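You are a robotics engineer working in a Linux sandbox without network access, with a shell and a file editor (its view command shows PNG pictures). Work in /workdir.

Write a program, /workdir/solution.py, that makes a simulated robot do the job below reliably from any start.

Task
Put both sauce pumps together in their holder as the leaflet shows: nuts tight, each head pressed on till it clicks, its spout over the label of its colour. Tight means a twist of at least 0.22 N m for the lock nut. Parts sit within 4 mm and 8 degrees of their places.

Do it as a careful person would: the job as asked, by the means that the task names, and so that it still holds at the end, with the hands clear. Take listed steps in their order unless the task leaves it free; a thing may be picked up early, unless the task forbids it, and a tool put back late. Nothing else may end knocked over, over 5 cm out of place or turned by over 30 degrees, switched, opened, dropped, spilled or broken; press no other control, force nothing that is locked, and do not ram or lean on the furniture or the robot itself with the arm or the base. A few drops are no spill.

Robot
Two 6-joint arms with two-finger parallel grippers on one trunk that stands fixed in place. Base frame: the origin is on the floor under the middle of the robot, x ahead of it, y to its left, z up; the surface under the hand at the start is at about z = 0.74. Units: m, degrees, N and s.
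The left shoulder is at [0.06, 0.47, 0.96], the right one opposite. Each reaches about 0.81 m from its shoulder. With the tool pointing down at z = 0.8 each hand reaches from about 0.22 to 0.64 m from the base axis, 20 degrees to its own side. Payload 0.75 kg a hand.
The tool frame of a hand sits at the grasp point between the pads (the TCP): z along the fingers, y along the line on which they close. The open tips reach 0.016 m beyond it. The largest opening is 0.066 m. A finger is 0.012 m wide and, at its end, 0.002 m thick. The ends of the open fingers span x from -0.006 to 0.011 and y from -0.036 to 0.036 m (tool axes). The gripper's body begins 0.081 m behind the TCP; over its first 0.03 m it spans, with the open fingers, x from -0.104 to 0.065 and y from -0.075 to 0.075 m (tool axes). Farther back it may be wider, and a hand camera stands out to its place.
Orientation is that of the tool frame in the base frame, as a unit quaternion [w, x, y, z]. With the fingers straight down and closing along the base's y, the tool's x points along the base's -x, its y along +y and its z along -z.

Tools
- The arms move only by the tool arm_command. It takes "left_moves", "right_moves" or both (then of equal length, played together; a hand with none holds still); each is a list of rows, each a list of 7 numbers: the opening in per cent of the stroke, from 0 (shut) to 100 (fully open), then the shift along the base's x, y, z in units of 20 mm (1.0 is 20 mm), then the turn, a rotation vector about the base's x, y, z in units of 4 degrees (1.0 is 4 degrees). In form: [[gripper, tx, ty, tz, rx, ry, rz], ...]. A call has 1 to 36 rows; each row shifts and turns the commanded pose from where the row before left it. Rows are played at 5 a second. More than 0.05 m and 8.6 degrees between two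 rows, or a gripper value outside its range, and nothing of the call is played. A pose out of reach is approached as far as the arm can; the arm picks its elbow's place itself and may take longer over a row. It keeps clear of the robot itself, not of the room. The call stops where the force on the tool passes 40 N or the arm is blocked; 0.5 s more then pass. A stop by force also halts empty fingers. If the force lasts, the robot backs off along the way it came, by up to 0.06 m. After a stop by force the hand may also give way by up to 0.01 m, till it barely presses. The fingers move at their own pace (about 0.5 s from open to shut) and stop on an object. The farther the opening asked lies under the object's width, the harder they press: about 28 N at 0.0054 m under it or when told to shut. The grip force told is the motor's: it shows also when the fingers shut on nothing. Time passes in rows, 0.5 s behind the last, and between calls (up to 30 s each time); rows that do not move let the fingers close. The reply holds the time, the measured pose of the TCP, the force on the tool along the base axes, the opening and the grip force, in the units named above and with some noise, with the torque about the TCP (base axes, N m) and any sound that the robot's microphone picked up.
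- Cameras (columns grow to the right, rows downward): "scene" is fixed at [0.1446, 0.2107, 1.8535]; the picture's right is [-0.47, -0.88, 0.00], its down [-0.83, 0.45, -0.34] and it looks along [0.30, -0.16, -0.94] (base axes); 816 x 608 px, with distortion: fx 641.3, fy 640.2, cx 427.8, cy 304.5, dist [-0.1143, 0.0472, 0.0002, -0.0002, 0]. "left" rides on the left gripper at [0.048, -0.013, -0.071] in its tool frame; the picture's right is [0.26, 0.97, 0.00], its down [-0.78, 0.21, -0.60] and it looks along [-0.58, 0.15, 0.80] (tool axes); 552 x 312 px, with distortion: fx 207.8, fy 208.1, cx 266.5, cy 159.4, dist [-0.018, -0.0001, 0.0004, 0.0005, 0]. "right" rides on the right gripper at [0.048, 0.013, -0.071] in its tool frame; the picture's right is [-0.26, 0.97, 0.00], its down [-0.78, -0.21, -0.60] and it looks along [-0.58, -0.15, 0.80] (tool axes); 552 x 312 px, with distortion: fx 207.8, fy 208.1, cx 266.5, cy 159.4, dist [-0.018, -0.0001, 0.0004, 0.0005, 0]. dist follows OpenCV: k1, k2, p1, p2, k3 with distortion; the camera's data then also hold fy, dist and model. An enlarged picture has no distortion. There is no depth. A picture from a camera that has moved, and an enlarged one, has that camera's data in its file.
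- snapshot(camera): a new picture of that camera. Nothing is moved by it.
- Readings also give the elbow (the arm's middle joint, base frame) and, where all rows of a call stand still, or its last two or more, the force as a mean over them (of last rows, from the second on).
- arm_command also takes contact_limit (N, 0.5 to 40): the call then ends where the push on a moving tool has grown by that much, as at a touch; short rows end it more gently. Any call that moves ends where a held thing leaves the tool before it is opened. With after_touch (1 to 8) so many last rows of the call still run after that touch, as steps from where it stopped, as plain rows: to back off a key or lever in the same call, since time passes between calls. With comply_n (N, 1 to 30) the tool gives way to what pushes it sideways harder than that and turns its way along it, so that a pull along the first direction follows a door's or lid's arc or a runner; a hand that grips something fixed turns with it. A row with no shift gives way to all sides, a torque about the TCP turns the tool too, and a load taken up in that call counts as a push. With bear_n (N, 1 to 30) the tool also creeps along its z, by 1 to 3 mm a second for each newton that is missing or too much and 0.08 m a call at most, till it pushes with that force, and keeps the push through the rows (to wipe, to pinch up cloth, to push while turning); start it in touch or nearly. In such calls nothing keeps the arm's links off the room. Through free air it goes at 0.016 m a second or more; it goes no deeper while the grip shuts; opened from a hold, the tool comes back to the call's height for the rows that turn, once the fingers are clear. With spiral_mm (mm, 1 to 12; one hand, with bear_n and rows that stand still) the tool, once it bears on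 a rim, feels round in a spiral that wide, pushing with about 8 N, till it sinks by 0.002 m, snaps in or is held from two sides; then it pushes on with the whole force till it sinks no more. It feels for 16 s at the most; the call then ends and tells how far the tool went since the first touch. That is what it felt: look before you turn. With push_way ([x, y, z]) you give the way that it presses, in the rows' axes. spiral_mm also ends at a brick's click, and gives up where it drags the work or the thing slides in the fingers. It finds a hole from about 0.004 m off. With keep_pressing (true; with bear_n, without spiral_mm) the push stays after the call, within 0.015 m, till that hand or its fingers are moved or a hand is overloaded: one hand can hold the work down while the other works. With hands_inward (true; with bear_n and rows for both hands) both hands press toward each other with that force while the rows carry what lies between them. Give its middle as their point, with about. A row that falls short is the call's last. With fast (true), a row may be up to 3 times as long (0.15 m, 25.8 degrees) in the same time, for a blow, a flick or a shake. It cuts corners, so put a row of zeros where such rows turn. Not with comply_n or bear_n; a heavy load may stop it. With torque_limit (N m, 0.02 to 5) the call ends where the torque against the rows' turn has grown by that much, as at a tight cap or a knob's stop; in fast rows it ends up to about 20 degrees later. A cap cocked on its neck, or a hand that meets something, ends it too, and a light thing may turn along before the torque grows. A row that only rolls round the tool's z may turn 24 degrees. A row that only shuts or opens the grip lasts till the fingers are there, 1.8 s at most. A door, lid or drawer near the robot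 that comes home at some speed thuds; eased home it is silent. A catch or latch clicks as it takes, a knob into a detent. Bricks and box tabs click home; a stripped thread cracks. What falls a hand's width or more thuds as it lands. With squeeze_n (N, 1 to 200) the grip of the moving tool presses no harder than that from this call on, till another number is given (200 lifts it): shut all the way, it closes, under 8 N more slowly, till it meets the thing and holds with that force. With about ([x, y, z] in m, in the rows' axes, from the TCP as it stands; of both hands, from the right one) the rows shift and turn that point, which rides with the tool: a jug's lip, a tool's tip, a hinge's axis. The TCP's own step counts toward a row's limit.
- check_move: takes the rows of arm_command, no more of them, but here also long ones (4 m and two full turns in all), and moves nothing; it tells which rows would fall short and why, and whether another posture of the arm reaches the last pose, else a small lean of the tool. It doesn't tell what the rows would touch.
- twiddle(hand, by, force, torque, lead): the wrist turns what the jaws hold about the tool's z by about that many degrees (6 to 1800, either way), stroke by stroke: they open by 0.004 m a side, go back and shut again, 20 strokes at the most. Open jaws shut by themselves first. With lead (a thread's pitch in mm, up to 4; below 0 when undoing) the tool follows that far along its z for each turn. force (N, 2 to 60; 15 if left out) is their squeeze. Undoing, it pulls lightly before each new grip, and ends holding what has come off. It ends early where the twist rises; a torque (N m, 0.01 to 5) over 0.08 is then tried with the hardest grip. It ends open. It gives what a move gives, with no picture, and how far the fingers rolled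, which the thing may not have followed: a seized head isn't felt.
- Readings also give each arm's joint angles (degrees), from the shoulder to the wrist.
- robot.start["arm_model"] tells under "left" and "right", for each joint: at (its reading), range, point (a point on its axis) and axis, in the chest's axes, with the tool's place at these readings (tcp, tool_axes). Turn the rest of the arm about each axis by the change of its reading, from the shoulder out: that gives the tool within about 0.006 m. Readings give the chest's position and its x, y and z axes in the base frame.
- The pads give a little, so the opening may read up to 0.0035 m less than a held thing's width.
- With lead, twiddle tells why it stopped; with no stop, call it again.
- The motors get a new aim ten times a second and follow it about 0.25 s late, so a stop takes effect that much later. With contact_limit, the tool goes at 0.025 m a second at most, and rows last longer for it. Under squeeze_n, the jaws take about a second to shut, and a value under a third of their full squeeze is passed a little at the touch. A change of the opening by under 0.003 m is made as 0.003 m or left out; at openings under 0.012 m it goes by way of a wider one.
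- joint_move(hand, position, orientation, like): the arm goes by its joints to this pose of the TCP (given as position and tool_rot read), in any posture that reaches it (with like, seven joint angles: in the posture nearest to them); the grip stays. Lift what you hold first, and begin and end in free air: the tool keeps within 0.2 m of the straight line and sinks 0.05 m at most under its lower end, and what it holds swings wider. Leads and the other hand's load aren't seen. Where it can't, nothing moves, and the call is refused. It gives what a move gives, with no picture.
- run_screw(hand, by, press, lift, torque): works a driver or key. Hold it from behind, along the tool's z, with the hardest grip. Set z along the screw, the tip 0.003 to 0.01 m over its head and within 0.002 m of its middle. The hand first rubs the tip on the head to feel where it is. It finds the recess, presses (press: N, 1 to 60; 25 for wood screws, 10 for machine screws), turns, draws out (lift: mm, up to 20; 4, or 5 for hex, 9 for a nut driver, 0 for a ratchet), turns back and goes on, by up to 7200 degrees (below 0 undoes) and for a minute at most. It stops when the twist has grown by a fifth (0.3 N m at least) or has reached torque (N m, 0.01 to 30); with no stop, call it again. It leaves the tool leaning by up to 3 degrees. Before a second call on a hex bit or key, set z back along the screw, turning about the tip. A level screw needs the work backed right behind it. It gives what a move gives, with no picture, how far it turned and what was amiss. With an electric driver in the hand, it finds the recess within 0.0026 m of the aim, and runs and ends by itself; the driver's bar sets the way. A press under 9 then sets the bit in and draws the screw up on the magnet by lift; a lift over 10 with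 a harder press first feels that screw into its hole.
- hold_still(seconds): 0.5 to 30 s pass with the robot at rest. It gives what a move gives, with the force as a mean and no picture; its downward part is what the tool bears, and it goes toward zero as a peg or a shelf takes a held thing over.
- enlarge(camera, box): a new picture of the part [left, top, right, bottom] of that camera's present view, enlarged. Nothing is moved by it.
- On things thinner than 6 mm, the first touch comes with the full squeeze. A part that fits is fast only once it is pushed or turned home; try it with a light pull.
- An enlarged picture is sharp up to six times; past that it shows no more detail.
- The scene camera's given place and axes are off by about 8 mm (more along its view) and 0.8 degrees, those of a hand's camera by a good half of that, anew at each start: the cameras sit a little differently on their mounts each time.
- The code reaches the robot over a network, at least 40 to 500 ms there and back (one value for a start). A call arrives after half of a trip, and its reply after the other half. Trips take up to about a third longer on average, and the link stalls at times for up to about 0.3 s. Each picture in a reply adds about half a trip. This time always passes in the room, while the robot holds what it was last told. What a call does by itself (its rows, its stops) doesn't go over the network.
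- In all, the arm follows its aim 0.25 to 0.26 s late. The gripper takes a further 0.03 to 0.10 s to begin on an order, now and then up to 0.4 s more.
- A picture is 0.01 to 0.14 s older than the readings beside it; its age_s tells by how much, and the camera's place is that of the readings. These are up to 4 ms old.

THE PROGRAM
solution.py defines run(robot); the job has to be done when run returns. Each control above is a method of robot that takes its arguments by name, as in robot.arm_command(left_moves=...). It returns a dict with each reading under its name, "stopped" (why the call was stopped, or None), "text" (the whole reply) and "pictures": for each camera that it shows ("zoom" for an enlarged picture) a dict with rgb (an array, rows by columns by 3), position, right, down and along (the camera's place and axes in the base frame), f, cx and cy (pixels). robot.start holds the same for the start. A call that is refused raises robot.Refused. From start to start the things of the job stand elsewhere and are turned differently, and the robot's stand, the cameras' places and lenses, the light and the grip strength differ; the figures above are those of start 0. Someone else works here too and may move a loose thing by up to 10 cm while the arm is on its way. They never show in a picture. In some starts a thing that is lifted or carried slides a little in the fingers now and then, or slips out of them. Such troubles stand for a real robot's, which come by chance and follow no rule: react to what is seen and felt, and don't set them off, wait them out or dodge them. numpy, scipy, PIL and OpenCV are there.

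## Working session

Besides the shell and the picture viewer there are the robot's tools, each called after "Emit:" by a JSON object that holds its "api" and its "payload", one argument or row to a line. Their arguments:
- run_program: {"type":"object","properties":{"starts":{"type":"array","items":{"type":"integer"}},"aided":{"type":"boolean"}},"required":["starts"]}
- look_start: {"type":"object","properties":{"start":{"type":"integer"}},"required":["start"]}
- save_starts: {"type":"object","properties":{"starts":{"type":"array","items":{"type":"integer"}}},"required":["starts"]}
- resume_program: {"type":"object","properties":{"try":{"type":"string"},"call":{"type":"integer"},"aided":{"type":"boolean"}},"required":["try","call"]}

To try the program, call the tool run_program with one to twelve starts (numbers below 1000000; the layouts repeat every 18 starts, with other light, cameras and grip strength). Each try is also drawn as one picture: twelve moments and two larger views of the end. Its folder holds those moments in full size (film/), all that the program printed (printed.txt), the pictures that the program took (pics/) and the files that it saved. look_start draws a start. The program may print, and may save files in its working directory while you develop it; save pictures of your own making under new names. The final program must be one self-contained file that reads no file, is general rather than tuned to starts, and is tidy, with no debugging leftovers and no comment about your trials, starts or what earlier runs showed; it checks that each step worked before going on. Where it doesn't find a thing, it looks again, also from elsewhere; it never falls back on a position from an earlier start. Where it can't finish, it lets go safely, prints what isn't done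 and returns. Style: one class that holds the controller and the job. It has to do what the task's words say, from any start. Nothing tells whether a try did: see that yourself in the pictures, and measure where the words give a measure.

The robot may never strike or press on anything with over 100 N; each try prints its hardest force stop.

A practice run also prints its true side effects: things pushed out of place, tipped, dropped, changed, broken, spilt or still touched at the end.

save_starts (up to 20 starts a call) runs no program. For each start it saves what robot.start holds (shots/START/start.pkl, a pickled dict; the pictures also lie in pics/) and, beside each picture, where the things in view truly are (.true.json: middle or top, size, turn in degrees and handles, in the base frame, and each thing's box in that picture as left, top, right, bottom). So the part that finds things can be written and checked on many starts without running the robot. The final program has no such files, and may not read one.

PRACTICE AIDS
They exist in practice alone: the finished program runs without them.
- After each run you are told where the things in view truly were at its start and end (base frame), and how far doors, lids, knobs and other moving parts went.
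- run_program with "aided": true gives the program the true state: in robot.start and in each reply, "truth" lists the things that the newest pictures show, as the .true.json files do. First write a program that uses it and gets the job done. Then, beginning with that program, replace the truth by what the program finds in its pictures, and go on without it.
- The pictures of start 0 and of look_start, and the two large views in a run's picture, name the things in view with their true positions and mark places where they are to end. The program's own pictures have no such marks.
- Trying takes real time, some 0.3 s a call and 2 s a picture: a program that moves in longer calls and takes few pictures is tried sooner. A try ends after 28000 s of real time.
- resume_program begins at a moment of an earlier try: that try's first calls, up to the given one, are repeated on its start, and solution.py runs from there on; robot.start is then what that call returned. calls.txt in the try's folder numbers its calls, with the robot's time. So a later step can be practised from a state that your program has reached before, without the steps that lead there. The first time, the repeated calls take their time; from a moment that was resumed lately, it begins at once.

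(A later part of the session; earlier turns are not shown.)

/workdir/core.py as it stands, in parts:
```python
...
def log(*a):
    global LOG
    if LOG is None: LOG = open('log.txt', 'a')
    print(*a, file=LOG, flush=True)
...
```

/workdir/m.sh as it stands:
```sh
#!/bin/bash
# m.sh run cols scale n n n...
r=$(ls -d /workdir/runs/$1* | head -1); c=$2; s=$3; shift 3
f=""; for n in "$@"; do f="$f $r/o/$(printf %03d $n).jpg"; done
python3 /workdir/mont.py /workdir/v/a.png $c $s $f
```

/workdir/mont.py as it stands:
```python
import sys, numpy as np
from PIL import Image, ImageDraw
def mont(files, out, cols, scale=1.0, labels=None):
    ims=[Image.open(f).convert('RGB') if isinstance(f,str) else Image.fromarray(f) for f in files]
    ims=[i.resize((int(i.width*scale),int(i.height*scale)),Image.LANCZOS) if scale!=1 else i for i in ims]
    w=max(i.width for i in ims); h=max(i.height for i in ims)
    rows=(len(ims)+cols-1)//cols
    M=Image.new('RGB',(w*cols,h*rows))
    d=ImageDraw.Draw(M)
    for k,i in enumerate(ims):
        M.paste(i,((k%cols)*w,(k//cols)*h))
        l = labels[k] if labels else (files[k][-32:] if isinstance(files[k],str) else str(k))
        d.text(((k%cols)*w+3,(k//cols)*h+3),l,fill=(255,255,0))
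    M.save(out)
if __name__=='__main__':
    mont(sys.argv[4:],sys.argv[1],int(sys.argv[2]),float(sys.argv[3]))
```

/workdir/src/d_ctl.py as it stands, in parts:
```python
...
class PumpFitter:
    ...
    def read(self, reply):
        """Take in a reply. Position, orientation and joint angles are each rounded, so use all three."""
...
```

```bash
cd /workdir; cat src/a_geom.py src/b_shapes.py src/dev.py
```

```text
"""Put two sauce pumps together in their holder.

The hand cameras fit edge models of the parts. One Kalman filter holds the parts' poses together
with what is wrong in the arms' readings and in the cameras' mounts. The left hand sets in jars
and covers, the right hand everything else. Lengths are in metres and angles in radians.
"""
from functools import lru_cache
from itertools import groupby, product
from types import SimpleNamespace as Record

import cv2
import numpy as np
from scipy.linalg import block_diag
from scipy.spatial.transform import Rotation

DEG = np.pi / 180
UP = np.array([0., 0., 1.])
JOINTS = [0, 1, 3, 4, 5, 6]
STIFFNESS, DROOP = np.array([43, 265, 255, 10.4, 37, 10.4]), .57
TABLE, TRAY = .74, .745
SEEN = .6


# ---------------------------------------------------------------- geometry

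def turn(vector):
    return Rotation.from_rotvec(vector).as_matrix()


def pose(p=(0, 0, 0), R=None, yaw=0.):
    T = np.eye(4)
    T[:3, :3] = turn(UP * yaw) if R is None else R
    T[:3, 3] = p
    return T


def inv(T):
    return pose(-T[:3, :3].T @ T[:3, 3], T[:3, :3].T)


def apply(T, P):
    return np.asarray(P, float) @ T[:3, :3].T + T[:3, 3]


def norm(v):
    return np.linalg.norm(v, axis=-1)


def unit(v):
    return v / np.maximum(norm(v), 1e-12)[..., None]


def wrap(angle, period=2 * np.pi):
    return (angle + period / 2) % period - period / 2


def heading(angle):
    return np.stack([np.cos(angle), np.sin(angle), 0 * angle], -1)


def bearing(v):
    return np.arctan2(v[1], v[0])


def lean(T):
    """How far the frame's z is from upright."""
    return np.arccos(np.clip(T[2, 2], -1, 1))


def raised(T, height):
    return pose(UP * height) @ T


def small(step):
    """The motion made of the shift step[:3] and the turn step[3:]."""
    return pose(step[:3], turn(step[3:]))


def about(pivot, step):
    """The same, turning about pivot."""
    return pose(pivot) @ small(step) @ pose(-pivot)


def gap(T, F):
    """The shift and turn that take the frame F to T."""
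    return np.r_[T[:3, 3] - F[:3, 3], Rotation.from_matrix(T[:3, :3] @ F[:3, :3].T).as_rotvec()]


def between(A, B, s):
    return about(A[:3, 3], s * gap(B, A)) @ A


def lever(T, pivot):
    """Takes a small motion in the frame T to the same motion in base axes about pivot."""
    R = T[:3, :3]
    return np.block([[R, np.cross(R.T, pivot - T[:3, 3]).T], [np.zeros((3, 3)), R]])


def aimed(point, yaw, tilt, depth=0.):
    """The tool pose that points down, tilted toward yaw, with point that far beyond its TCP."""
    R = turn(UP * yaw) @ turn([0, np.pi - tilt, 0])
    return pose(np.asarray(point, float) - depth * R[:, 2], R)


def facing(G):
    """The yaw of such a tool pose."""
    return bearing(G[:3, 1]) - np.pi / 2


def eased(n):
    """n steps up to 1, short at both ends."""
    s = np.arange(1, n + 1) / n
    return s * s * (3 - 2 * s)


def widened(points, margin):
    return (points[:, None] + margin * np.r_[np.eye(3), -np.eye(3)]).reshape(-1, 3)


def best(options):
    """Of pairs of a cost and a choice, the cheapest choice."""
    return min(options, key=lambda option: option[0])[1]


# ---------------------------------------------------------------- the arms

def chain(arm, q):
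    """The tool pose at the joint angles q, with a point on each joint's axis and the axes."""
    M, points, axes = np.eye(4), [], []
    for point, axis, R in zip(arm.points, arm.axes, turn(arm.axes * (q - arm.rest)[:, None])):
        points.append(apply(M, point))
        axes.append(M[:3, :3] @ axis)
        M = M @ pose(point - R @ point, R)
    return M @ arm.tool, np.array(points), np.array(axes)


def jacobian(points, axes, pivot):
    return np.c_[np.cross(axes, pivot - points), axes].T


def solve(arm, T, q):
    """Joint angles near q that give the tool pose T."""
    for _ in range(20):
        F, points, axes = chain(arm, q)
        J, miss = jacobian(points, axes, F[:3, 3]), gap(T, F)
        if norm(miss) < 1e-6:
            break
        step = np.linalg.solve(J.T @ J + 1e-6 * np.eye(6), J.T @ miss)
        q = q + step / max(1, abs(step).max() / .3)
    return q


def loads(arm, q):
    """Roughly the torque of the arm's own weight on each joint."""
    T, points, axes = chain(arm, q)
    weights = ((points[1:3].mean(0), 8, 2), (points[[2, 4]].mean(0), 7, 4), (apply(T, [0, 0, -.11]), 9, 6))
    return sum(-w * jacobian(points, axes, at)[2] * (np.arange(6) < carriers) for at, w, carriers in weights)


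def command(arm, q):
    """The pose to ask for so that the arm, drooping under its weight, gets to the joint angles q."""
    return chain(arm, q - DROOP * loads(arm, q) / STIFFNESS)[0]


def friction(arm, q):
    """By how much the command has to lead each joint before it moves."""
    return (np.array([.19, .47, .37, .2, .3, .24]) + .051 * abs(loads(arm, q)) * (np.arange(6) == 1)) * DEG


def stretch(arm, T):
    """How far the wrist is from the shoulder at the tool pose T."""
    return norm(apply(T, [0, 0, -.2]) - arm.points[1])


def wrist_bend(arm, T):
    """The sines of how far the tool at T is bent down from the line of the forearm, and aside."""
    out = apply(T, [0, 0, -.2]) - arm.points[1]
    slope = np.arcsin(unit(out)[2]) - np.arccos(min(norm(out) / .606, 1))
    ahead = unit(out * [1, 1, 0])
    return np.array([ahead * np.sin(slope) - UP * np.cos(slope), np.cross(UP, ahead)]) @ T[:3, 2]


# ---------------------------------------------------------------- models of the parts
# A model is a list of pieces. Wires give edges: a sharp edge has no radius, a round rod shows two
# outlines. Solids hide what is behind them, bulk is only in the way. Spots have a known colour.

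def wire(points, tangents, radius=0.):
    points = np.array(points, float)
    return [('wire', np.c_[points, unit(np.broadcast_to(tangents, points.shape)), np.full(len(points), radius)])]


def line(a, b, radius=0., spacing=.006):
    a, b = np.array(a, float), np.array(b, float)
    n = max(2, int(norm(b - a) / spacing))
    return wire(a + np.outer((np.arange(n) + .5) / n, b - a), b - a, radius)


def frame(x, y0, y1, z, shift=0., spacing=.006, trim=0., radius=0.):
    corners = np.array([(shift - x, y0, z), (shift + x, y0, z), (shift + x, y1, z), (shift - x, y1, z)])
    sides = zip(corners, np.roll(corners, 1, 0))
    return sum((line(a + trim * unit(b - a), b - trim * unit(b - a), radius, spacing) for a, b in sides), [])


def square(half, z, shift=0., **options):
    return frame(half, -half, half, z, shift, **options)


def ring(radius, z, n=32):
    a = np.arange(n) * 2 * np.pi / n
    return wire(radius * heading(a) + UP * z, heading(a + np.pi / 2))


def block(x0, x1, y0, y1, z0, z1):
    return [('solid', np.c_[np.r_[np.eye(3), -np.eye(3)], [x1, y1, z1, -x0, -y0, -z0]])]


def rod(radius, z0, z1, spacing=.005):
    sides = np.c_[heading(np.arange(20) * np.pi / 10), np.full(20, .985 * radius)]
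    outline = line(UP * z0, UP * z1, radius, spacing) if spacing else []
    return outline + [('solid', np.r_[sides, [[0, 0, 1, z1], [0, 0, -1, -z0]]])]


def spots(colour, radius, z, n=8):
    return [(colour, radius * heading(np.arange(n) * 2 * np.pi / n) + UP * z)]


def bulk(pieces):
    return [('bulk', data) for _, data in pieces]


def model(pieces, period=0., big=False, sunk=0., rough=.00015, plain=1., wiry=False):
    """The part looks the same after a turn of period; one without a period is round.

    A stand on the tray may hide it up to the height sunk. Its edges are true to about rough,
    and the share plain of them can be made out. Of a wiry part only the outline counts."""
    def of(*kinds):
        return [data for kind, data in pieces if kind in kinds]
    wires = np.concatenate([np.zeros((0, 7)), *of('wire')])
    return Record(wires=wires, extent=norm(wires[:, :3]).max(initial=.016), solids=of('solid'), balls=of('ball'),
                  bulk=of('solid', 'bulk'), period=period, big=big, sunk=sunk, rough=rough, plain=plain, wiry=wiry,
                  spots=[piece for piece in pieces if piece[0] not in ('wire', 'solid', 'ball', 'bulk')])


def holder_model():
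    pieces = frame(.122, -.0615, .0615, .095) + frame(.122, -.1155, -.0615, .012)
    pieces += frame(.122, -.1155, .0615, 0, spacing=.012) + block(-.122, .122, -.1155, .0615, 0, .012)
    pieces += block(-.122, .122, .047, .0615, 0, .095) + block(-.122, .122, -.0615, -.047, 0, .095)
    pieces += block(-.013, .013, -.06, .06, 0, .095)
    for side in (-1, 1):
        pieces += square(.047, .095, .06 * side) + block(*sorted((.107 * side, .122 * side)), -.06, .06, 0, .095)
        for y in (-.0615, .0615):
            pieces += line((.122 * side, y, .012), (.122 * side, y, .095), 0, .008)
    return model(pieces, 2 * np.pi, big=True, rough=.0003)


def jar_model():
    pieces = square(.044, .1088, trim=.004, radius=.0013) + square(.0435, 0, trim=.005)
    pieces += block(-.047, .047, -.047, .047, .106, .1086)
    for corner in heading(np.arange(1, 8, 2) * np.pi / 4) * 2 ** .5:
        pieces += line(.0405 * corner + UP * .003, .0423 * corner + UP * .108, .003, .01)
    sides = np.c_[heading(np.arange(8) * np.pi / 4)[:, :2], [-.0164, -.0232] * 4, [.0435, .0603] * 4]
    pieces += [('solid', np.r_[sides, [[0, 0, 1, .108], [0, 0, -1, 0]]])]
    return model(pieces + spots('pale', .04, .11) + spots('pale', .04, .03), np.pi / 2, big=True, rough=.0003)


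def cover_model():
    pieces = square(.0485, .012) + square(.0485, .0086) + block(-.0485, .0485, -.0485, .0485, .0086, .012)
    pieces += ring(.021, .03) + ring(.0176, .0307) + rod(.021, .012, .0303, .004) + block(-.041, .041, -.041, .041, 0, .01)
    return model(pieces + spots('pale', .038, .012), np.pi / 2, big=True, rough=.0002)


def head_model(colour):
    pieces = ring(.0193, .014) + ring(.0193, .0235) + ring(.0155, .0278) + ring(.013, 0, 24)
    pieces += rod(.0193, .014, .0235, .003) + rod(.0155, .0235, .0278, 0) + rod(.013, 0, .014, .003)
    pieces += line((.023, 0, .0188), (.066, 0, .017), .0049, .003) + line((.0805, 0, .012), (.0835, 0, .004), .0049, .003)
    pieces += spots(colour, .012, .027) + [(colour, np.linspace((.025, 0, .018), (.075, 0, .016), 8))]
    return model(pieces + bulk(block(0, .088, -.005, .005, .002, .024)), 2 * np.pi)


@lru_cache
def spring_model(phase, held=False):
    """A spring as seen from near by, its wire beginning at the bearing phase.

    It stands over a peg or, when held, bends so that only its lowest turns are of use."""
    def point(t):
        return .0111 * heading(phase + 2 * np.pi * t) + UP * np.clip(.0075 * t - .00375, .0006, .059)[:, None]
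    t = (np.arange(48 if held else 108) + .5) / 12
    pieces = wire(point(t), point(t + .01) - point(t), .00095) + ([] if held else rod(.009, 0, .025, 0))
    return model(pieces + bulk(rod(.012, 0, .06, 0)) + MODELS['spring'].spots, rough=.0002, plain=.87)


def finger_lines(width, side):
    """Corners of a finger's tip and the ways its four edges run back from there, in the tool frame."""
    tip = np.array([[-2.45, 0, 18.3], [7.35, 0, 18.3], [7.35, 2.4, 18.3], [-2.45, 2.4, 18.3]]) / 1000
    back = np.array([[-.358, .097, -1], [.193, .097, -1], [.193, .437, -1], [-.358, .437, -1]])
    return (tip + [0, width / 2, 0]) * [1, side, 1], back * [1, side, 1]


def finger_hulls(width):
    """Corners of the convex pieces that make up the fingers."""
    hulls = []
    for side in (-1, 1):
        tip, back = finger_lines(width, side)
        knuckle = [(x, side * (width / 2 + y), z) for x, z in ((.0195, -.034), (.021, -.058)) for y in (.008, .036)]
        hulls += [np.r_[tip, tip + .075 * back], np.r_[knuckle, tip + .045 * back, tip + .075 * back]]
    return hulls


def fingers_model(width):
    pieces = []
    for side in (-1, 1):
        tip, back = finger_lines(width, side)
        pieces += line(tip[0], tip[1], 0, .0012)
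        for i in (0, 2):
            pieces += line(tip[i] + .002 * back[i], tip[i] + .04 * back[i], 0, .002)
    return model(pieces)


MODELS = {
    'holder': holder_model(),
    'jar': jar_model(),
    'cover': cover_model(),
    'barrel': model(ring(.0205, .126) + ring(.0205, .117) + ring(.0125, .1257) + rod(.016, .005, .117, .008) + rod(.013, 0, .005, 0)
                    + rod(.0205, .117, .126, .003) + spots('pale', .0175, .126) + spots('black', .004, .126), sunk=.016),
    'ball': model([('ball', (.008, .008))] + spots('orange', .003, .01) + bulk(rod(.008, 0, .016, 0))),
    'spring': model(ring(.012, .0595, 24) + ring(.012, .0005, 24) + rod(.012, .001, .059, .003)
                    + spots('pale', .009, .04) + spots('pale', .009, .02), rough=.0004, wiry=True),
    'plunger': model(ring(.0125, .017, 20) + ring(.005, .1, 10) + rod(.0125, 0, .017, .004) + rod(.005, .017, .1)
                     + spots('pale', .009, .017) + [('pale', np.linspace(UP * .02, UP * .1, 8))], sunk=.01),
    'nut': model(ring(.0257, .025) + ring(.026, 0) + rod(.026, 0, .025, .004) + spots('black', .018, .025)),
    'collar': model(ring(.011, .0134, 24) + ring(.011, 0, 24) + ring(.0054, .0132, 12) + rod(.011, 0, .0134, .003)
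                    + spots('green', .008, .014)),
    'red head': head_model('red'),
    'yellow head': head_model('yellow'),
}
LABELS = {x: np.array([(x + dx, -.062, z) for dx in np.linspace(-.03, .03, 7) for z in (.055, .065, .075)]) for x in (-.06, .06)}
DRIP_TRAY = model(frame(.122, -.1155, -.0615, .012) + line((-.122, -.1155, 0), (.122, -.1155, 0)))


@lru_cache
def hand_points(width):
    """Points on the outside of a hand, in its tool frame."""
    points = []
    for side in (-1, 1):
        tip, back = finger_lines(width, side)
        for s in (0, .008, .016, .025, .035, .05, .065, .08):
            corners = tip + s * back
            points += [corners, (corners + np.roll(corners, 1, 0)) / 2]
    body = np.meshgrid(np.linspace(-.104, .04, 8), np.linspace(-.075, .075, 9), [-.081, -.11, -.15])
    camera = np.meshgrid([.045, .066], [-.023, 0, .023], [-.068, -.09])
    return np.concatenate(points + [np.stack(grid, -1).reshape(-1, 3) for grid in (body, camera)])


def shape_points(shape):
    return outline(shape, np.array([1., 0, 0]))[0]


def clearance(P, bodies):
    """Roughly how near the points come to the bodies, up to 0.05."""
    least = .05
    for shape, T in bodies:
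        near = apply(inv(T), P[norm(P - T[:3, 3]) < shape.extent + .05])
        for planes in shape.bulk if len(near) else ():
            least = (near @ planes[:, :3].T - planes[:, 3]).max(1).min(initial=least)
    return least


def outline(shape, eye):
    """Points and tangents of the model's edges as seen from eye, all in its own frame."""
    P, D, r = shape.wires[:, :3], shape.wires[:, 3:6], shape.wires[:, 6:]
    for radius, z in shape.balls:
        view = unit(eye - UP * z)
        flat = unit(np.cross(view, [.3, .5, .1]))
        a = np.arange(16)[:, None] * np.pi / 16
        P, D = np.tile(UP * z, (16, 1)), flat * np.cos(a) + np.cross(view, flat) * np.sin(a)
        r = np.full((16, 1), radius)
    toward = eye - P - ((eye - P) * D).sum(1, keepdims=True) * D
    k = np.minimum(r / np.maximum(norm(toward), 1e-6)[:, None], 1)
    middle, aside = P + r * k * unit(toward), r * np.sqrt(1 - k * k) * np.cross(D, unit(toward))
    thick = r[:, 0] > 0
    return np.r_[middle + aside, (middle - aside)[thick]], np.r_[D, D[thick]]


def hidden(shape, P, eye):
    """Which points lie behind the model's solids, all in its own frame."""
    covered = np.zeros(len(P), bool)
    for planes in shape.solids:
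        a, b = (X @ planes[:, :3].T - planes[:, 3] + .0004 for X in (P, eye))
        s = a / np.where(a == b, 1, a - b)
        enter, leave = np.where((a > 0) & (b <= 0), s, 0).max(1), np.where((a <= 0) & (b > 0), s, 1).min(1)
        covered |= (enter < leave) & ~((a > 0) & (b > 0)).any(1)
    return covered


def unhidden(P, eye, bodies):
    keep = np.ones(len(P), bool)
    for shape, T in bodies:
        back = inv(T)
        keep[keep] = ~hidden(shape, apply(back, P[keep]), apply(back, eye))
    return keep


def in_the_way(shape, T, P, eye):
    """Whether the model at T hides any of the points."""
    ray = P.mean(0) - eye
    aside = T[:3, 3] - eye - ray * np.clip((T[:3, 3] - eye) @ ray / (ray @ ray), 0, 1)
    return norm(aside) < shape.extent + norm(P - P.mean(0)).max() and not unhidden(P, eye, [(shape, T)]).all()


def edges(shape, T, eye, others=(), floor=-1.):
    """The edges of the model at T that show from eye, above the height floor in its own frame."""
    own_eye = apply(inv(T), eye)
    P, D = outline(shape, own_eye)
    keep = P[:, 2] >= floor
    if shape.wiry:
        keep &= (P[:, 2] < P[:, 2].max()) | (((own_eye - P) * P)[:, :2].sum(1) < 0)
    P, D = apply(T, P[keep]), D[keep] @ T[:3, :3].T
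    keep = unhidden(P, eye, [(shape, T), *others])
    return P[keep], D[keep]




import pickle, resource, os, time, sys, traceback
np.set_printoptions(precision=2, suppress=True, linewidth=200)
class Counter:
    def __init__(s, robot):
        s._r = robot; s.n = 0; s.start = robot.start; s.Refused = robot.Refused; s.truth = robot.start.get('truth')
    def __getattr__(s, k):
        f = getattr(s._r, k)
        def g(**kw):
            s.n += 1
            r = f(**kw)
            if r.get('truth') is not None: s.truth = r['truth']
            if k != 'enlarge':
                with open('calls.pkl', 'ab') as out:
                    pickle.dump((s.n, k, kw, {a: b for a, b in r.items() if a not in ('pictures', 'truth', 'arm_model')}, [x.name for x in traceback.extract_stack()[-8:-1]]), out)
            return r
        return g
def slim(view):
    return Record(**{k: v for k, v in vars(view).items() if k not in ('image', 'maps')})
def fat(view):
    view.image = view.rgb.astype(np.float32); view.maps = {}; return view
LOG = None
def log(*a):
    global LOG
    if LOG is None: LOG = open('log.txt', 'a')
    print(*a, file=LOG, flush=True)
def dump(job, name, **extra):
    d = {k: v for k, v in vars(job).items() if k not in ('robot', 'view')}
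    d['reply'] = {k: v for k, v in job.reply.items() if k != 'pictures'}
    shapes = [t.shape for t in job.things]
    for t in job.things: t.shape = None
    pickle.dump((d, extra), open(name, 'wb'))
    for t, x in zip(job.things, shapes): t.shape = x
def load(name, robot=None):
    d, extra = pickle.load(open(name, 'rb'))
    job = PumpFitter.__new__(PumpFitter); vars(job).update(d); job.robot = robot
    for t in job.things: t.shape = MODELS.get(t.kind)
    return job, extra
def drawn(job, view, things=None, scale=2, flip=True):
    job.place_view(view)
    im = cv2.resize(view.rgb, None, fx=scale, fy=scale, interpolation=cv2.INTER_CUBIC)
    for t in ([t for t in job.things if not t.lost] if things is None else things):
        P, D = edges(t.shape, job.where(t), view.T[:3, 3], job.bodies([t]))
        if not len(P): continue
        uv = project(view, P); n = across(view, P, D); ok = shows(view, uv)
        for p, m in zip((uv[ok] + .5) * scale - .5, n[ok]):
            d = np.array([-m[1], m[0]]) * 1.2
            cv2.line(im, tuple(np.round((p - d) * 16).astype(int)), tuple(np.round((p + d) * 16).astype(int)), (255, 0, 255), 1, cv2.LINE_AA, 4)
    return im[::-1, ::-1].copy() if flip else im
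S = np.array([1e3, 1e3, 1e3, 57.3, 57.3, 57.3])
def save(job, view):
    os.makedirs('o', exist_ok=True)
    cv2.imwrite('o/%03d.jpg' % job.robot.n, drawn(job, view, scale=1.5)[:, :, ::-1], [1, 92])
    v = slim(view); v.blind = np.packbits(v.blind)
    dump(job, 'o/%03d.pkl' % job.robot.n, view=v)
def shot(name):
    job, e = load(name); v = e['view']; v.blind = np.unpackbits(v.blind)[:v.size.prod()].reshape(v.size[::-1])
    return job, job.place_view(fat(v))
def begin(robot, ckpt):
    if ckpt is None:
        return PumpFitter(Counter(robot))
    job, e = load('/workdir/runs/' + ckpt, Counter(robot)); job.robot.n = e['n']
    return job
def mark(job, name):
    dump(job, name + '.pkl', n=job.robot.n); log('== mark', name, 'call', job.robot.n, 't %.0f' % job.reply['t'], time.strftime('%H:%M:%S'), 'cpu %.0f' % time.process_time(), 'rss', resource.getrusage(0).ru_maxrss // 1024)
def truth(job, *names):
    for t in job.robot.truth or []:
        if not names or any(n in t['name'] for n in names): log('   truth', t['name'], t['centre'], t['yaw'], t['tilt'], t['foot_top_z'])
NAMES={'jar':'square sauce jar','cover':'jar cover','barrel':'pump barrel','plunger':'pump plunger','spring':'return spring','ball':'valve ball','collar':'portion collar','nut':'lock nut','red head':'red pump head','yellow head':'yellow pump head','holder':'sauce pump holder'}
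MIDDLE={'jar':(0,0,.055),'cover':(0,0,.0155),'barrel':(0,0,.063),'plunger':(0,0,.05),'spring':(0,0,.03),'ball':(0,0,.008),'collar':(0,0,.007),'nut':(0,0,.0125),'red head':(.0345,0,.014),'yellow head':(.0345,0,.014),'holder':(0,-.027,.0475)}
def truth_of(job, thing, truth=None):
    tr = [x for x in (truth or getattr(job.robot, 'truth', None) or []) if x['name'] == NAMES.get(thing.kind)]
    if not tr: return ''
    T = job.where(thing); P = apply(T, MIDDLE[thing.kind])
    x = min(tr, key=lambda x: norm(np.array(x['centre']) - P))
    return 'T[%.0f %.0f %.0f y%.0f t%d z%.3f]' % (*((np.array(x['centre']) - P) * 1e3), wrap(x['yaw'] - bearing(T[:, 0]) / DEG, thing.shape.period / DEG) if thing.shape.period else x['yaw'], x['tilt'], x['foot_top_z'][0])
def log_look(job, arm, thing, before):
    f = job.last_fit
    log('   look', job.robot.n, arm.name[0], thing.kind, '%.2f n%d s%.1f' % (f.support, f.count, f.surprise) if f else 'none', np.round(gap(job.where(thing), before) * S, 1) if f and f.support >= SEEN else '', truth_of(job, thing))
def log_reply(job, reply):
    job.reply = reply
    heard = [l for l in reply.get('text', '').splitlines() if l.startswith('heard')]
    if reply.get('stopped') or heard: log('STOP' if reply.get('stopped') else 'HEARD', getattr(job.robot, 'n', 0), reply.get('stopped'), heard, reply['left_grip_width'], reply['right_grip_width'])
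    first = reply.get('text', '').split('\n')[0]
    if not reply.get('stopped') and first and not first.startswith('t:'): log('   text', getattr(job.robot, 'n', 0), first[:200])
```

```bash
cd /workdir; sed -n 365,392p src/e2_job.py; cat ed.py
```

```text
    def press_on(self, arm, head, pump, goal):
        """Push the held head straight down on its stem, harder and harder, till it clicks."""
        self.sounds, trim = '', np.zeros(6)

        def upright():
            return self.joints_for(arm, goal(-self.offset(head, pump)[1]), arm.q)
        for force in PRESSES:
            self.bear(arm, upright() + trim, -force * UP, apply(self.where(head), UP * HEAD.height))
            trim = trim + .8 * (upright() - arm.q)
            clicked = 'snap' in self.sounds or 'click' in self.sounds
            log('   press', force, self.reply[arm.name + '_force'], self.reply[arm.name + '_wrist_torque'], gap(self.tool(arm), goal(0)) * S, trim / DEG, arm.width)
            aside, depth = self.offset(head, pump)
            if clicked or self.stop or aside > .007 or force > 12 and depth < .003:
                break
        self.bear(arm, upright(), np.zeros(3), self.tool(arm)[:3, 3])
        self.loosen(head, (.001, .002, 2 * DEG, 1 * DEG))
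        self.jostle(pump)
        seen = self.look_at_joint(self.other(arm), head, pump)[1]
        log('  pressed', clicked, seen, np.array(self.offset(head, pump)) * 1000)
        if not (clicked or seen and self.offset(head, pump)[1] > HEAD.mouth - HEAD.rest - .002):
            raise RuntimeError(f'the {head.kind} did not click')

    def put_in_place(self, part, pump, T):
        """Note that the part, last seen at T, has come to rest in the pump."""
        way = WAYS[part.kind]
        bed = self.member(way.bed, pump)
        yaw = bearing((inv(self.where(bed)) @ T)[:, 0]) if 'head' in part.kind else 0.
def sub(f,a,b,n=1):
    s=open(f).read(); assert s.count(a)>=1,(f,a); assert n!=1 or s.count(a)==1,(f,a,s.count(a)); open(f,'w').write(s.replace(a,b))
def cut(f,a,b,new):
    s=open(f).read(); i=s.index(a); j=s.index(b,i+1) if b else len(s); open(f,'w').write(s[:i]+new+s[j:])
A,B,C,D,E1,E2=['/workdir/src/'+x+'.py' for x in('a_geom','b_shapes','c_vision','d_ctl','e_job','e2_job')]
```

```bash
cd /workdir; grep -n -B8 -A22 "STOP" runs/035_start375/log.txt | cut -c1-170 | head -120; ./m.sh 035_start375 2 0.8 92 94 99 106
```

```text
78-  seated True [ 1.    0.88  0.13 -0.07  0.03 -0.27]
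79-== mark jar_red call 90 t 197 10:29:02 cpu 30 rss 269
80-  hold cost 0.3 tilt 20
81-      moved jar (0.67, 4.4)
82-   look 92 l jar 0.68 n25 s3.0 [ 0.3 -6.3  0.3  0.1  0.   0.8] T[50 -17 -0 y-1 t0 z0.745]
83-      colour 0.81
84-   look 94 l jar none  T[52 -17 -0 y-1 t0 z0.745]
85-      colour 0.63
86:STOP 95 stopped in row 12 (left hand): the force on the tool passed its limit at 42 N (the readings are from after the stop); the commanded pose is now the measured on
87-TROUBLE the left hand met something
88-  hold cost 0.5 tilt 20
89-      moved jar (0.65, 4.4)
90-   look 99 l jar 0.69 n41 s3.3 [ 7.8 -4.7 -0.2  0.2  0.1  0.8] T[48 -13 -0 y-2 t0 z0.745]
91-      colour 0.81
92-   look 101 l jar 0.51 n36 s1.5  T[52 -14 -0 y-2 t0 z0.745]
93-      colour 0.82
94:STOP 102 stopped in row 8 (left hand): the force on the tool passed its limit at 43 N (the readings are from after the stop); the commanded pose is now the measured on
95-TROUBLE the left hand met something
96-  hold cost 0.9 tilt 30
97-   look 106 l jar 0.61 n39 s3.3 [ 4.3 -6.6  0.1  0.1 -0.1  1.9] T[52 -11 -0 y-4 t0 z0.745]
98-      colour 0.89
99-   look 108 l jar 0.53 n40 s1.1  T[52 -11 -0 y-4 t0 z0.745]
100-      colour 0.78
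101-  shut 0.0 21.6 [ 1.26 -0.45  0.38  0.   -0.21 -0.23]
102-TROUBLE the fingers missed the jar
103-  hold cost 0.7 tilt 20
104-   look 116 l jar 0.47 n36 s1.4  T[52 -11 -0 y-4 t0 z0.745]
105-      colour 0.78
106-TROUBLE the jar is not where it was
107-jar [0.99 0.99 0.92 0.94 0.88 0.98] colour 0.99 score 0.97 [595.36 313.6  744.99] True
108-  hold cost 0.6 tilt 20
109-   look 138 l jar 0.97 n37 s0.8 [-0.5  1.1 -0.  -0.   0.   0.1] T[-2 -10 0 y-1 t0 z0.745]
110-      colour 0.89
111-   look 140 l jar 0.83 n41 s1.8 [ 0.9  0.2 -0.  -0.1 -0.   0.1] T[-3 -10 0 y-1 t0 z0.745]
112-      colour 0.91
113-  shut 0.0023 29.2 [-0.87 -1.01 -1.12  0.13  0.12  0.1 ]
114-   look 146 l jar 0.94 n25 s1.3 [ 0.1  1.   0.9  0.8 -0.2 -0.1] T[-2 -8 -2 y-1 t1 z0.777]
115-      moved jar (0.85, 3.7)
116-   look 149 l jar 0.84 n25 s0.8 [-0.9 -0.6 -3.8 -0.5  0.5  0.3] T[-5 -4 -1 y-1 t1 z0.849]
```

View /workdir/v/a.png

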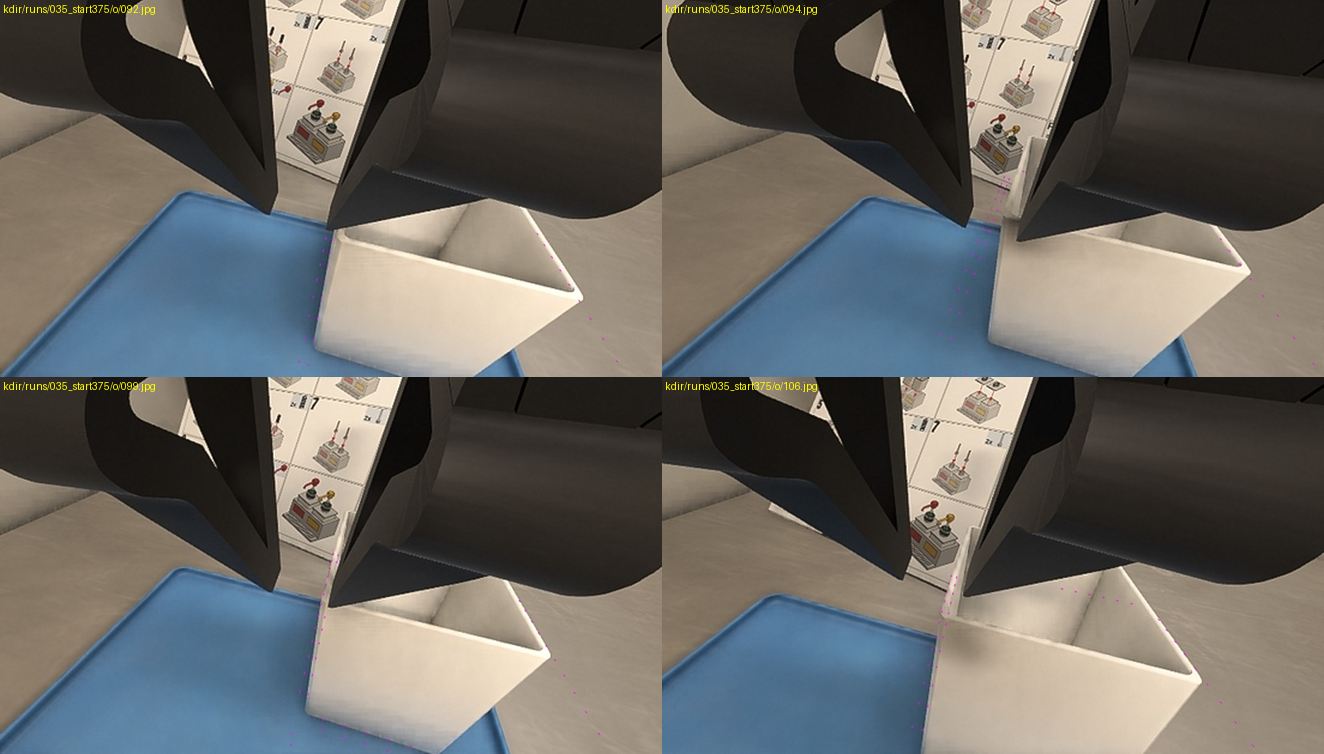

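```bash
cd /workdir; cat > t16.py <<'E'
import re,glob,collections,numpy as np
st=collections.defaultdict(list)
for f in sorted(glob.glob('runs/03[2-5]_*/log.txt')):
    L=open(f).read().split('\n'); k=0
    for i,l in enumerate(L):
        if 'hold cost' in l: k=0
        if l.strip().startswith('colour'):
            m=re.match(r'\s+look (\d+) . (.+?) (none|\d\.\d\d)',L[i-1])
            if not m: continue
            t=re.search(r'T\[(\S+) (\S+) (\S+)',L[i-1])
            far=t and np.hypot(float(t[1]),float(t[2]))>22
            st[m[2],k,bool(far)].append((0 if m[3]=='none' else float(m[3]),float(l.split()[1]),'moved' in L[i-2]))
            k+=1
for key in sorted(st):
    a=np.array(st[key]); print(key,len(a),np.sort(a[:,0])[:7],'col',np.sort(a[:,1])[:4],'moved',int(a[:,2].sum()), np.sort(a[:,0])[-3:] if key[2] else '')
E
python3 t16.py; grep -h "TROUBLE" runs/02[7-9]*/log.txt runs/03*/log.txt | sort | uniq -c | sort -rn
```

```text
('ball', 0, False) 34 [0.96 0.96 0.97 0.97 0.97 0.97 0.98] col [0.88 0.88 0.88 0.89] moved 0 
('ball', 1, False) 34 [0.84 0.9  0.9  0.91 0.92 0.92 0.92] col [0.77 0.78 0.79 0.85] moved 0 
('barrel', 0, False) 34 [0.77 0.79 0.8  0.8  0.81 0.81 0.81] col [0.85 0.85 0.87 0.87] moved 0 
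('barrel', 1, False) 34 [0.76 0.78 0.78 0.78 0.79 0.8  0.8 ] col [0.86 0.88 0.88 0.88] moved 0 
('collar', 0, False) 32 [0.87 0.92 0.93 0.93 0.94 0.94 0.94] col [0.89 0.89 0.89 0.89] moved 0 
('collar', 0, True) 1 [0.35] col [0.] moved 0 [0.35]
('collar', 1, False) 32 [0.74 0.76 0.86 0.86 0.86 0.86 0.87] col [0.89 0.89 0.89 0.89] moved 0 
('cover', 0, False) 35 [0.82 0.83 0.83 0.83 0.84 0.84 0.86] col [0.67 0.86 0.86 0.86] moved 0 
('cover', 0, True) 1 [0.45] col [0.43] moved 0 [0.45]
('cover', 1, False) 35 [0.74 0.78 0.79 0.82 0.82 0.83 0.83] col [0.57 0.63 0.64 0.64] moved 0 
('jar', 0, False) 34 [0.75 0.8  0.81 0.82 0.82 0.83 0.84] col [0.68 0.72 0.77 0.77] moved 0 
('jar', 0, True) 6 [0.4  0.47 0.55 0.61 0.68 0.69] col [0.36 0.78 0.81 0.81] moved 2 [0.61 0.68 0.69]
('jar', 1, False) 34 [0.71 0.73 0.74 0.74 0.75 0.75 0.77] col [0.7  0.78 0.79 0.8 ] moved 0 
('jar', 1, True) 3 [0.   0.51 0.53] col [0.63 0.78 0.82] moved 0 [0.   0.51 0.53]
('nut', 0, False) 16 [0.85 0.85 0.87 0.89 0.89 0.9  0.9 ] col [0.89 0.89 0.89 0.89] moved 0 
('nut', 0, True) 16 [0.8  0.81 0.85 0.87 0.87 0.89 0.89] col [0.74 0.85 0.86 0.89] moved 0 [0.93 0.93 0.95]
('nut', 1, False) 16 [0.77 0.84 0.85 0.85 0.87 0.88 0.89] col [0.   0.03 0.4  0.4 ] moved 0 
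('nut', 1, True) 16 [0.77 0.84 0.84 0.85 0.85 0.85 0.86] col [0.   0.   0.   0.01] moved 0 [0.91 0.93 0.94]
('plunger', 0, False) 32 [0.84 0.85 0.85 0.85 0.88 0.89 0.89] col [0.88 0.9  0.91 0.92] moved 1 
('plunger', 0, True) 4 [0.26 0.32 0.39 0.4 ] col [0.26 0.3  0.35 0.35] moved 0 [0.32 0.39 0.4 ]
('plunger', 1, False) 32 [0.81 0.81 0.83 0.85 0.86 0.88 0.88] col [0.79 0.84 0.88 0.88] moved 0 
('red head', 0, False) 16 [0.79 0.79 0.8  0.81 0.81 0.82 0.82] col [0.91 0.91 0.91 0.91] moved 0 
('red head', 1, False) 16 [0.81 0.83 0.84 0.86 0.86 0.87 0.88] col [0.92 0.92 0.92 0.93] moved 0 
('spring', 0, False) 33 [0.76 0.78 0.79 0.79 0.79 0.8  0.8 ] col [0.45 0.49 0.52 0.52] moved 1 
('spring', 1, False) 33 [0.75 0.76 0.76 0.77 0.77 0.77 0.78] col [0.27 0.33 0.4  0.41] moved 0 
('yellow head', 0, False) 19 [0.55 0.58 0.65 0.68 0.73 0.75 0.83] col [0.89 0.9  0.91 0.91] moved 3 
('yellow head', 1, False) 17 [0.65 0.74 0.75 0.79 0.79 0.82 0.83] col [0.91 0.92 0.92 0.92] moved 2 
     21 TROUBLE the spring caught on the barrel
     16 TROUBLE the barrel caught on the cover
     12 TROUBLE the fingers missed the spring
     12 TROUBLE the fingers missed the ball
     11 TROUBLE the yellow head caught on the plunger
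     10 TROUBLE the jar is not where it was
      9 TROUBLE the yellow head did not click
      7 TROUBLE the spring did not drop into the barrel
      6 TROUBLE the right arm was stopped on its way
      6 TROUBLE the plunger caught on the barrel
      6 TROUBLE the nut is not where it was
      6 TROUBLE the cover caught on the jar
      5 TROUBLE the plunger is out of reach
      4 TROUBLE the plunger is not where it was
      3 TROUBLE the yellow head could not be seen
      3 TROUBLE the spring is not where it was
      3 TROUBLE the cover is not where it was
      2 TROUBLE the yellow head is not where it was
      2 TROUBLE the spring or the barrel under it could not be seen
      2 TROUBLE the red head caught on the plunger
      2 TROUBLE the plunger did not come to rest in its place
      2 TROUBLE the nut caught on the plunger
      2 TROUBLE the left hand met something
      1 TROUBLE the yellow head slipped out of the fingers
      1 TROUBLE the jar caught on the holder
      1 TROUBLE the fingers missed the jar
      1 TROUBLE the cover did not come to rest in its place
      1 TROUBLE the collar is not where it was
      1 TROUBLE the collar caught on the plunger
```

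```bash
cd /workdir; for f in runs/029*/log.txt runs/03[2-5]*/log.txt; do awk -v f=$f '/== mark found/{s=1} s&&/^holder /{print f, $0}' $f | cut -c1-200 | head -2; done; echo; grep -c "left the tool" runs/029*/log.txt runs/03[2-5]*/log.txt | grep -v ":0"; grep -h "left the tool" runs/03[2-5]*/log.txt | cut -c1-330 | head -8; grep -n "log\b\|log(\|save(\|mark(\|log_\|last_fit" src/[a-e]*_*.py | grep -v "^[^ ]* *\(log\|save\|mark\|log_look\|log_reply\)(" | cut -c1-150
```

```text
runs/029_start181/log.txt holder [0.9  0.97 0.87 0.89 0.81] [0.65] [431.02  58.32 739.92] 59.886646851237366
runs/029_start181/log.txt holder [0.73 0.81 0.71 0.89] [0.07] [431.42  58.67 739.8 ] -120.11213776988947

runs/032_start209/log.txt:1
STOP 742 stopped in row 9 (right hand): the held thing left the tool; the commanded pose is now the measured one ['heard: thud'] 0.0659 0.0
src/d_ctl.py:255:        self.last_fit = result
src/d_ctl.py:279:            before = self.where(thing)  # log
src/e2_job.py:135:        if best(options):  # log
src/e2_job.py:136:            arm, G, point, shift = best(options)  # log
src/e2_job.py:161:            expected = self.pushed(point, made * way)[0]  # log
```

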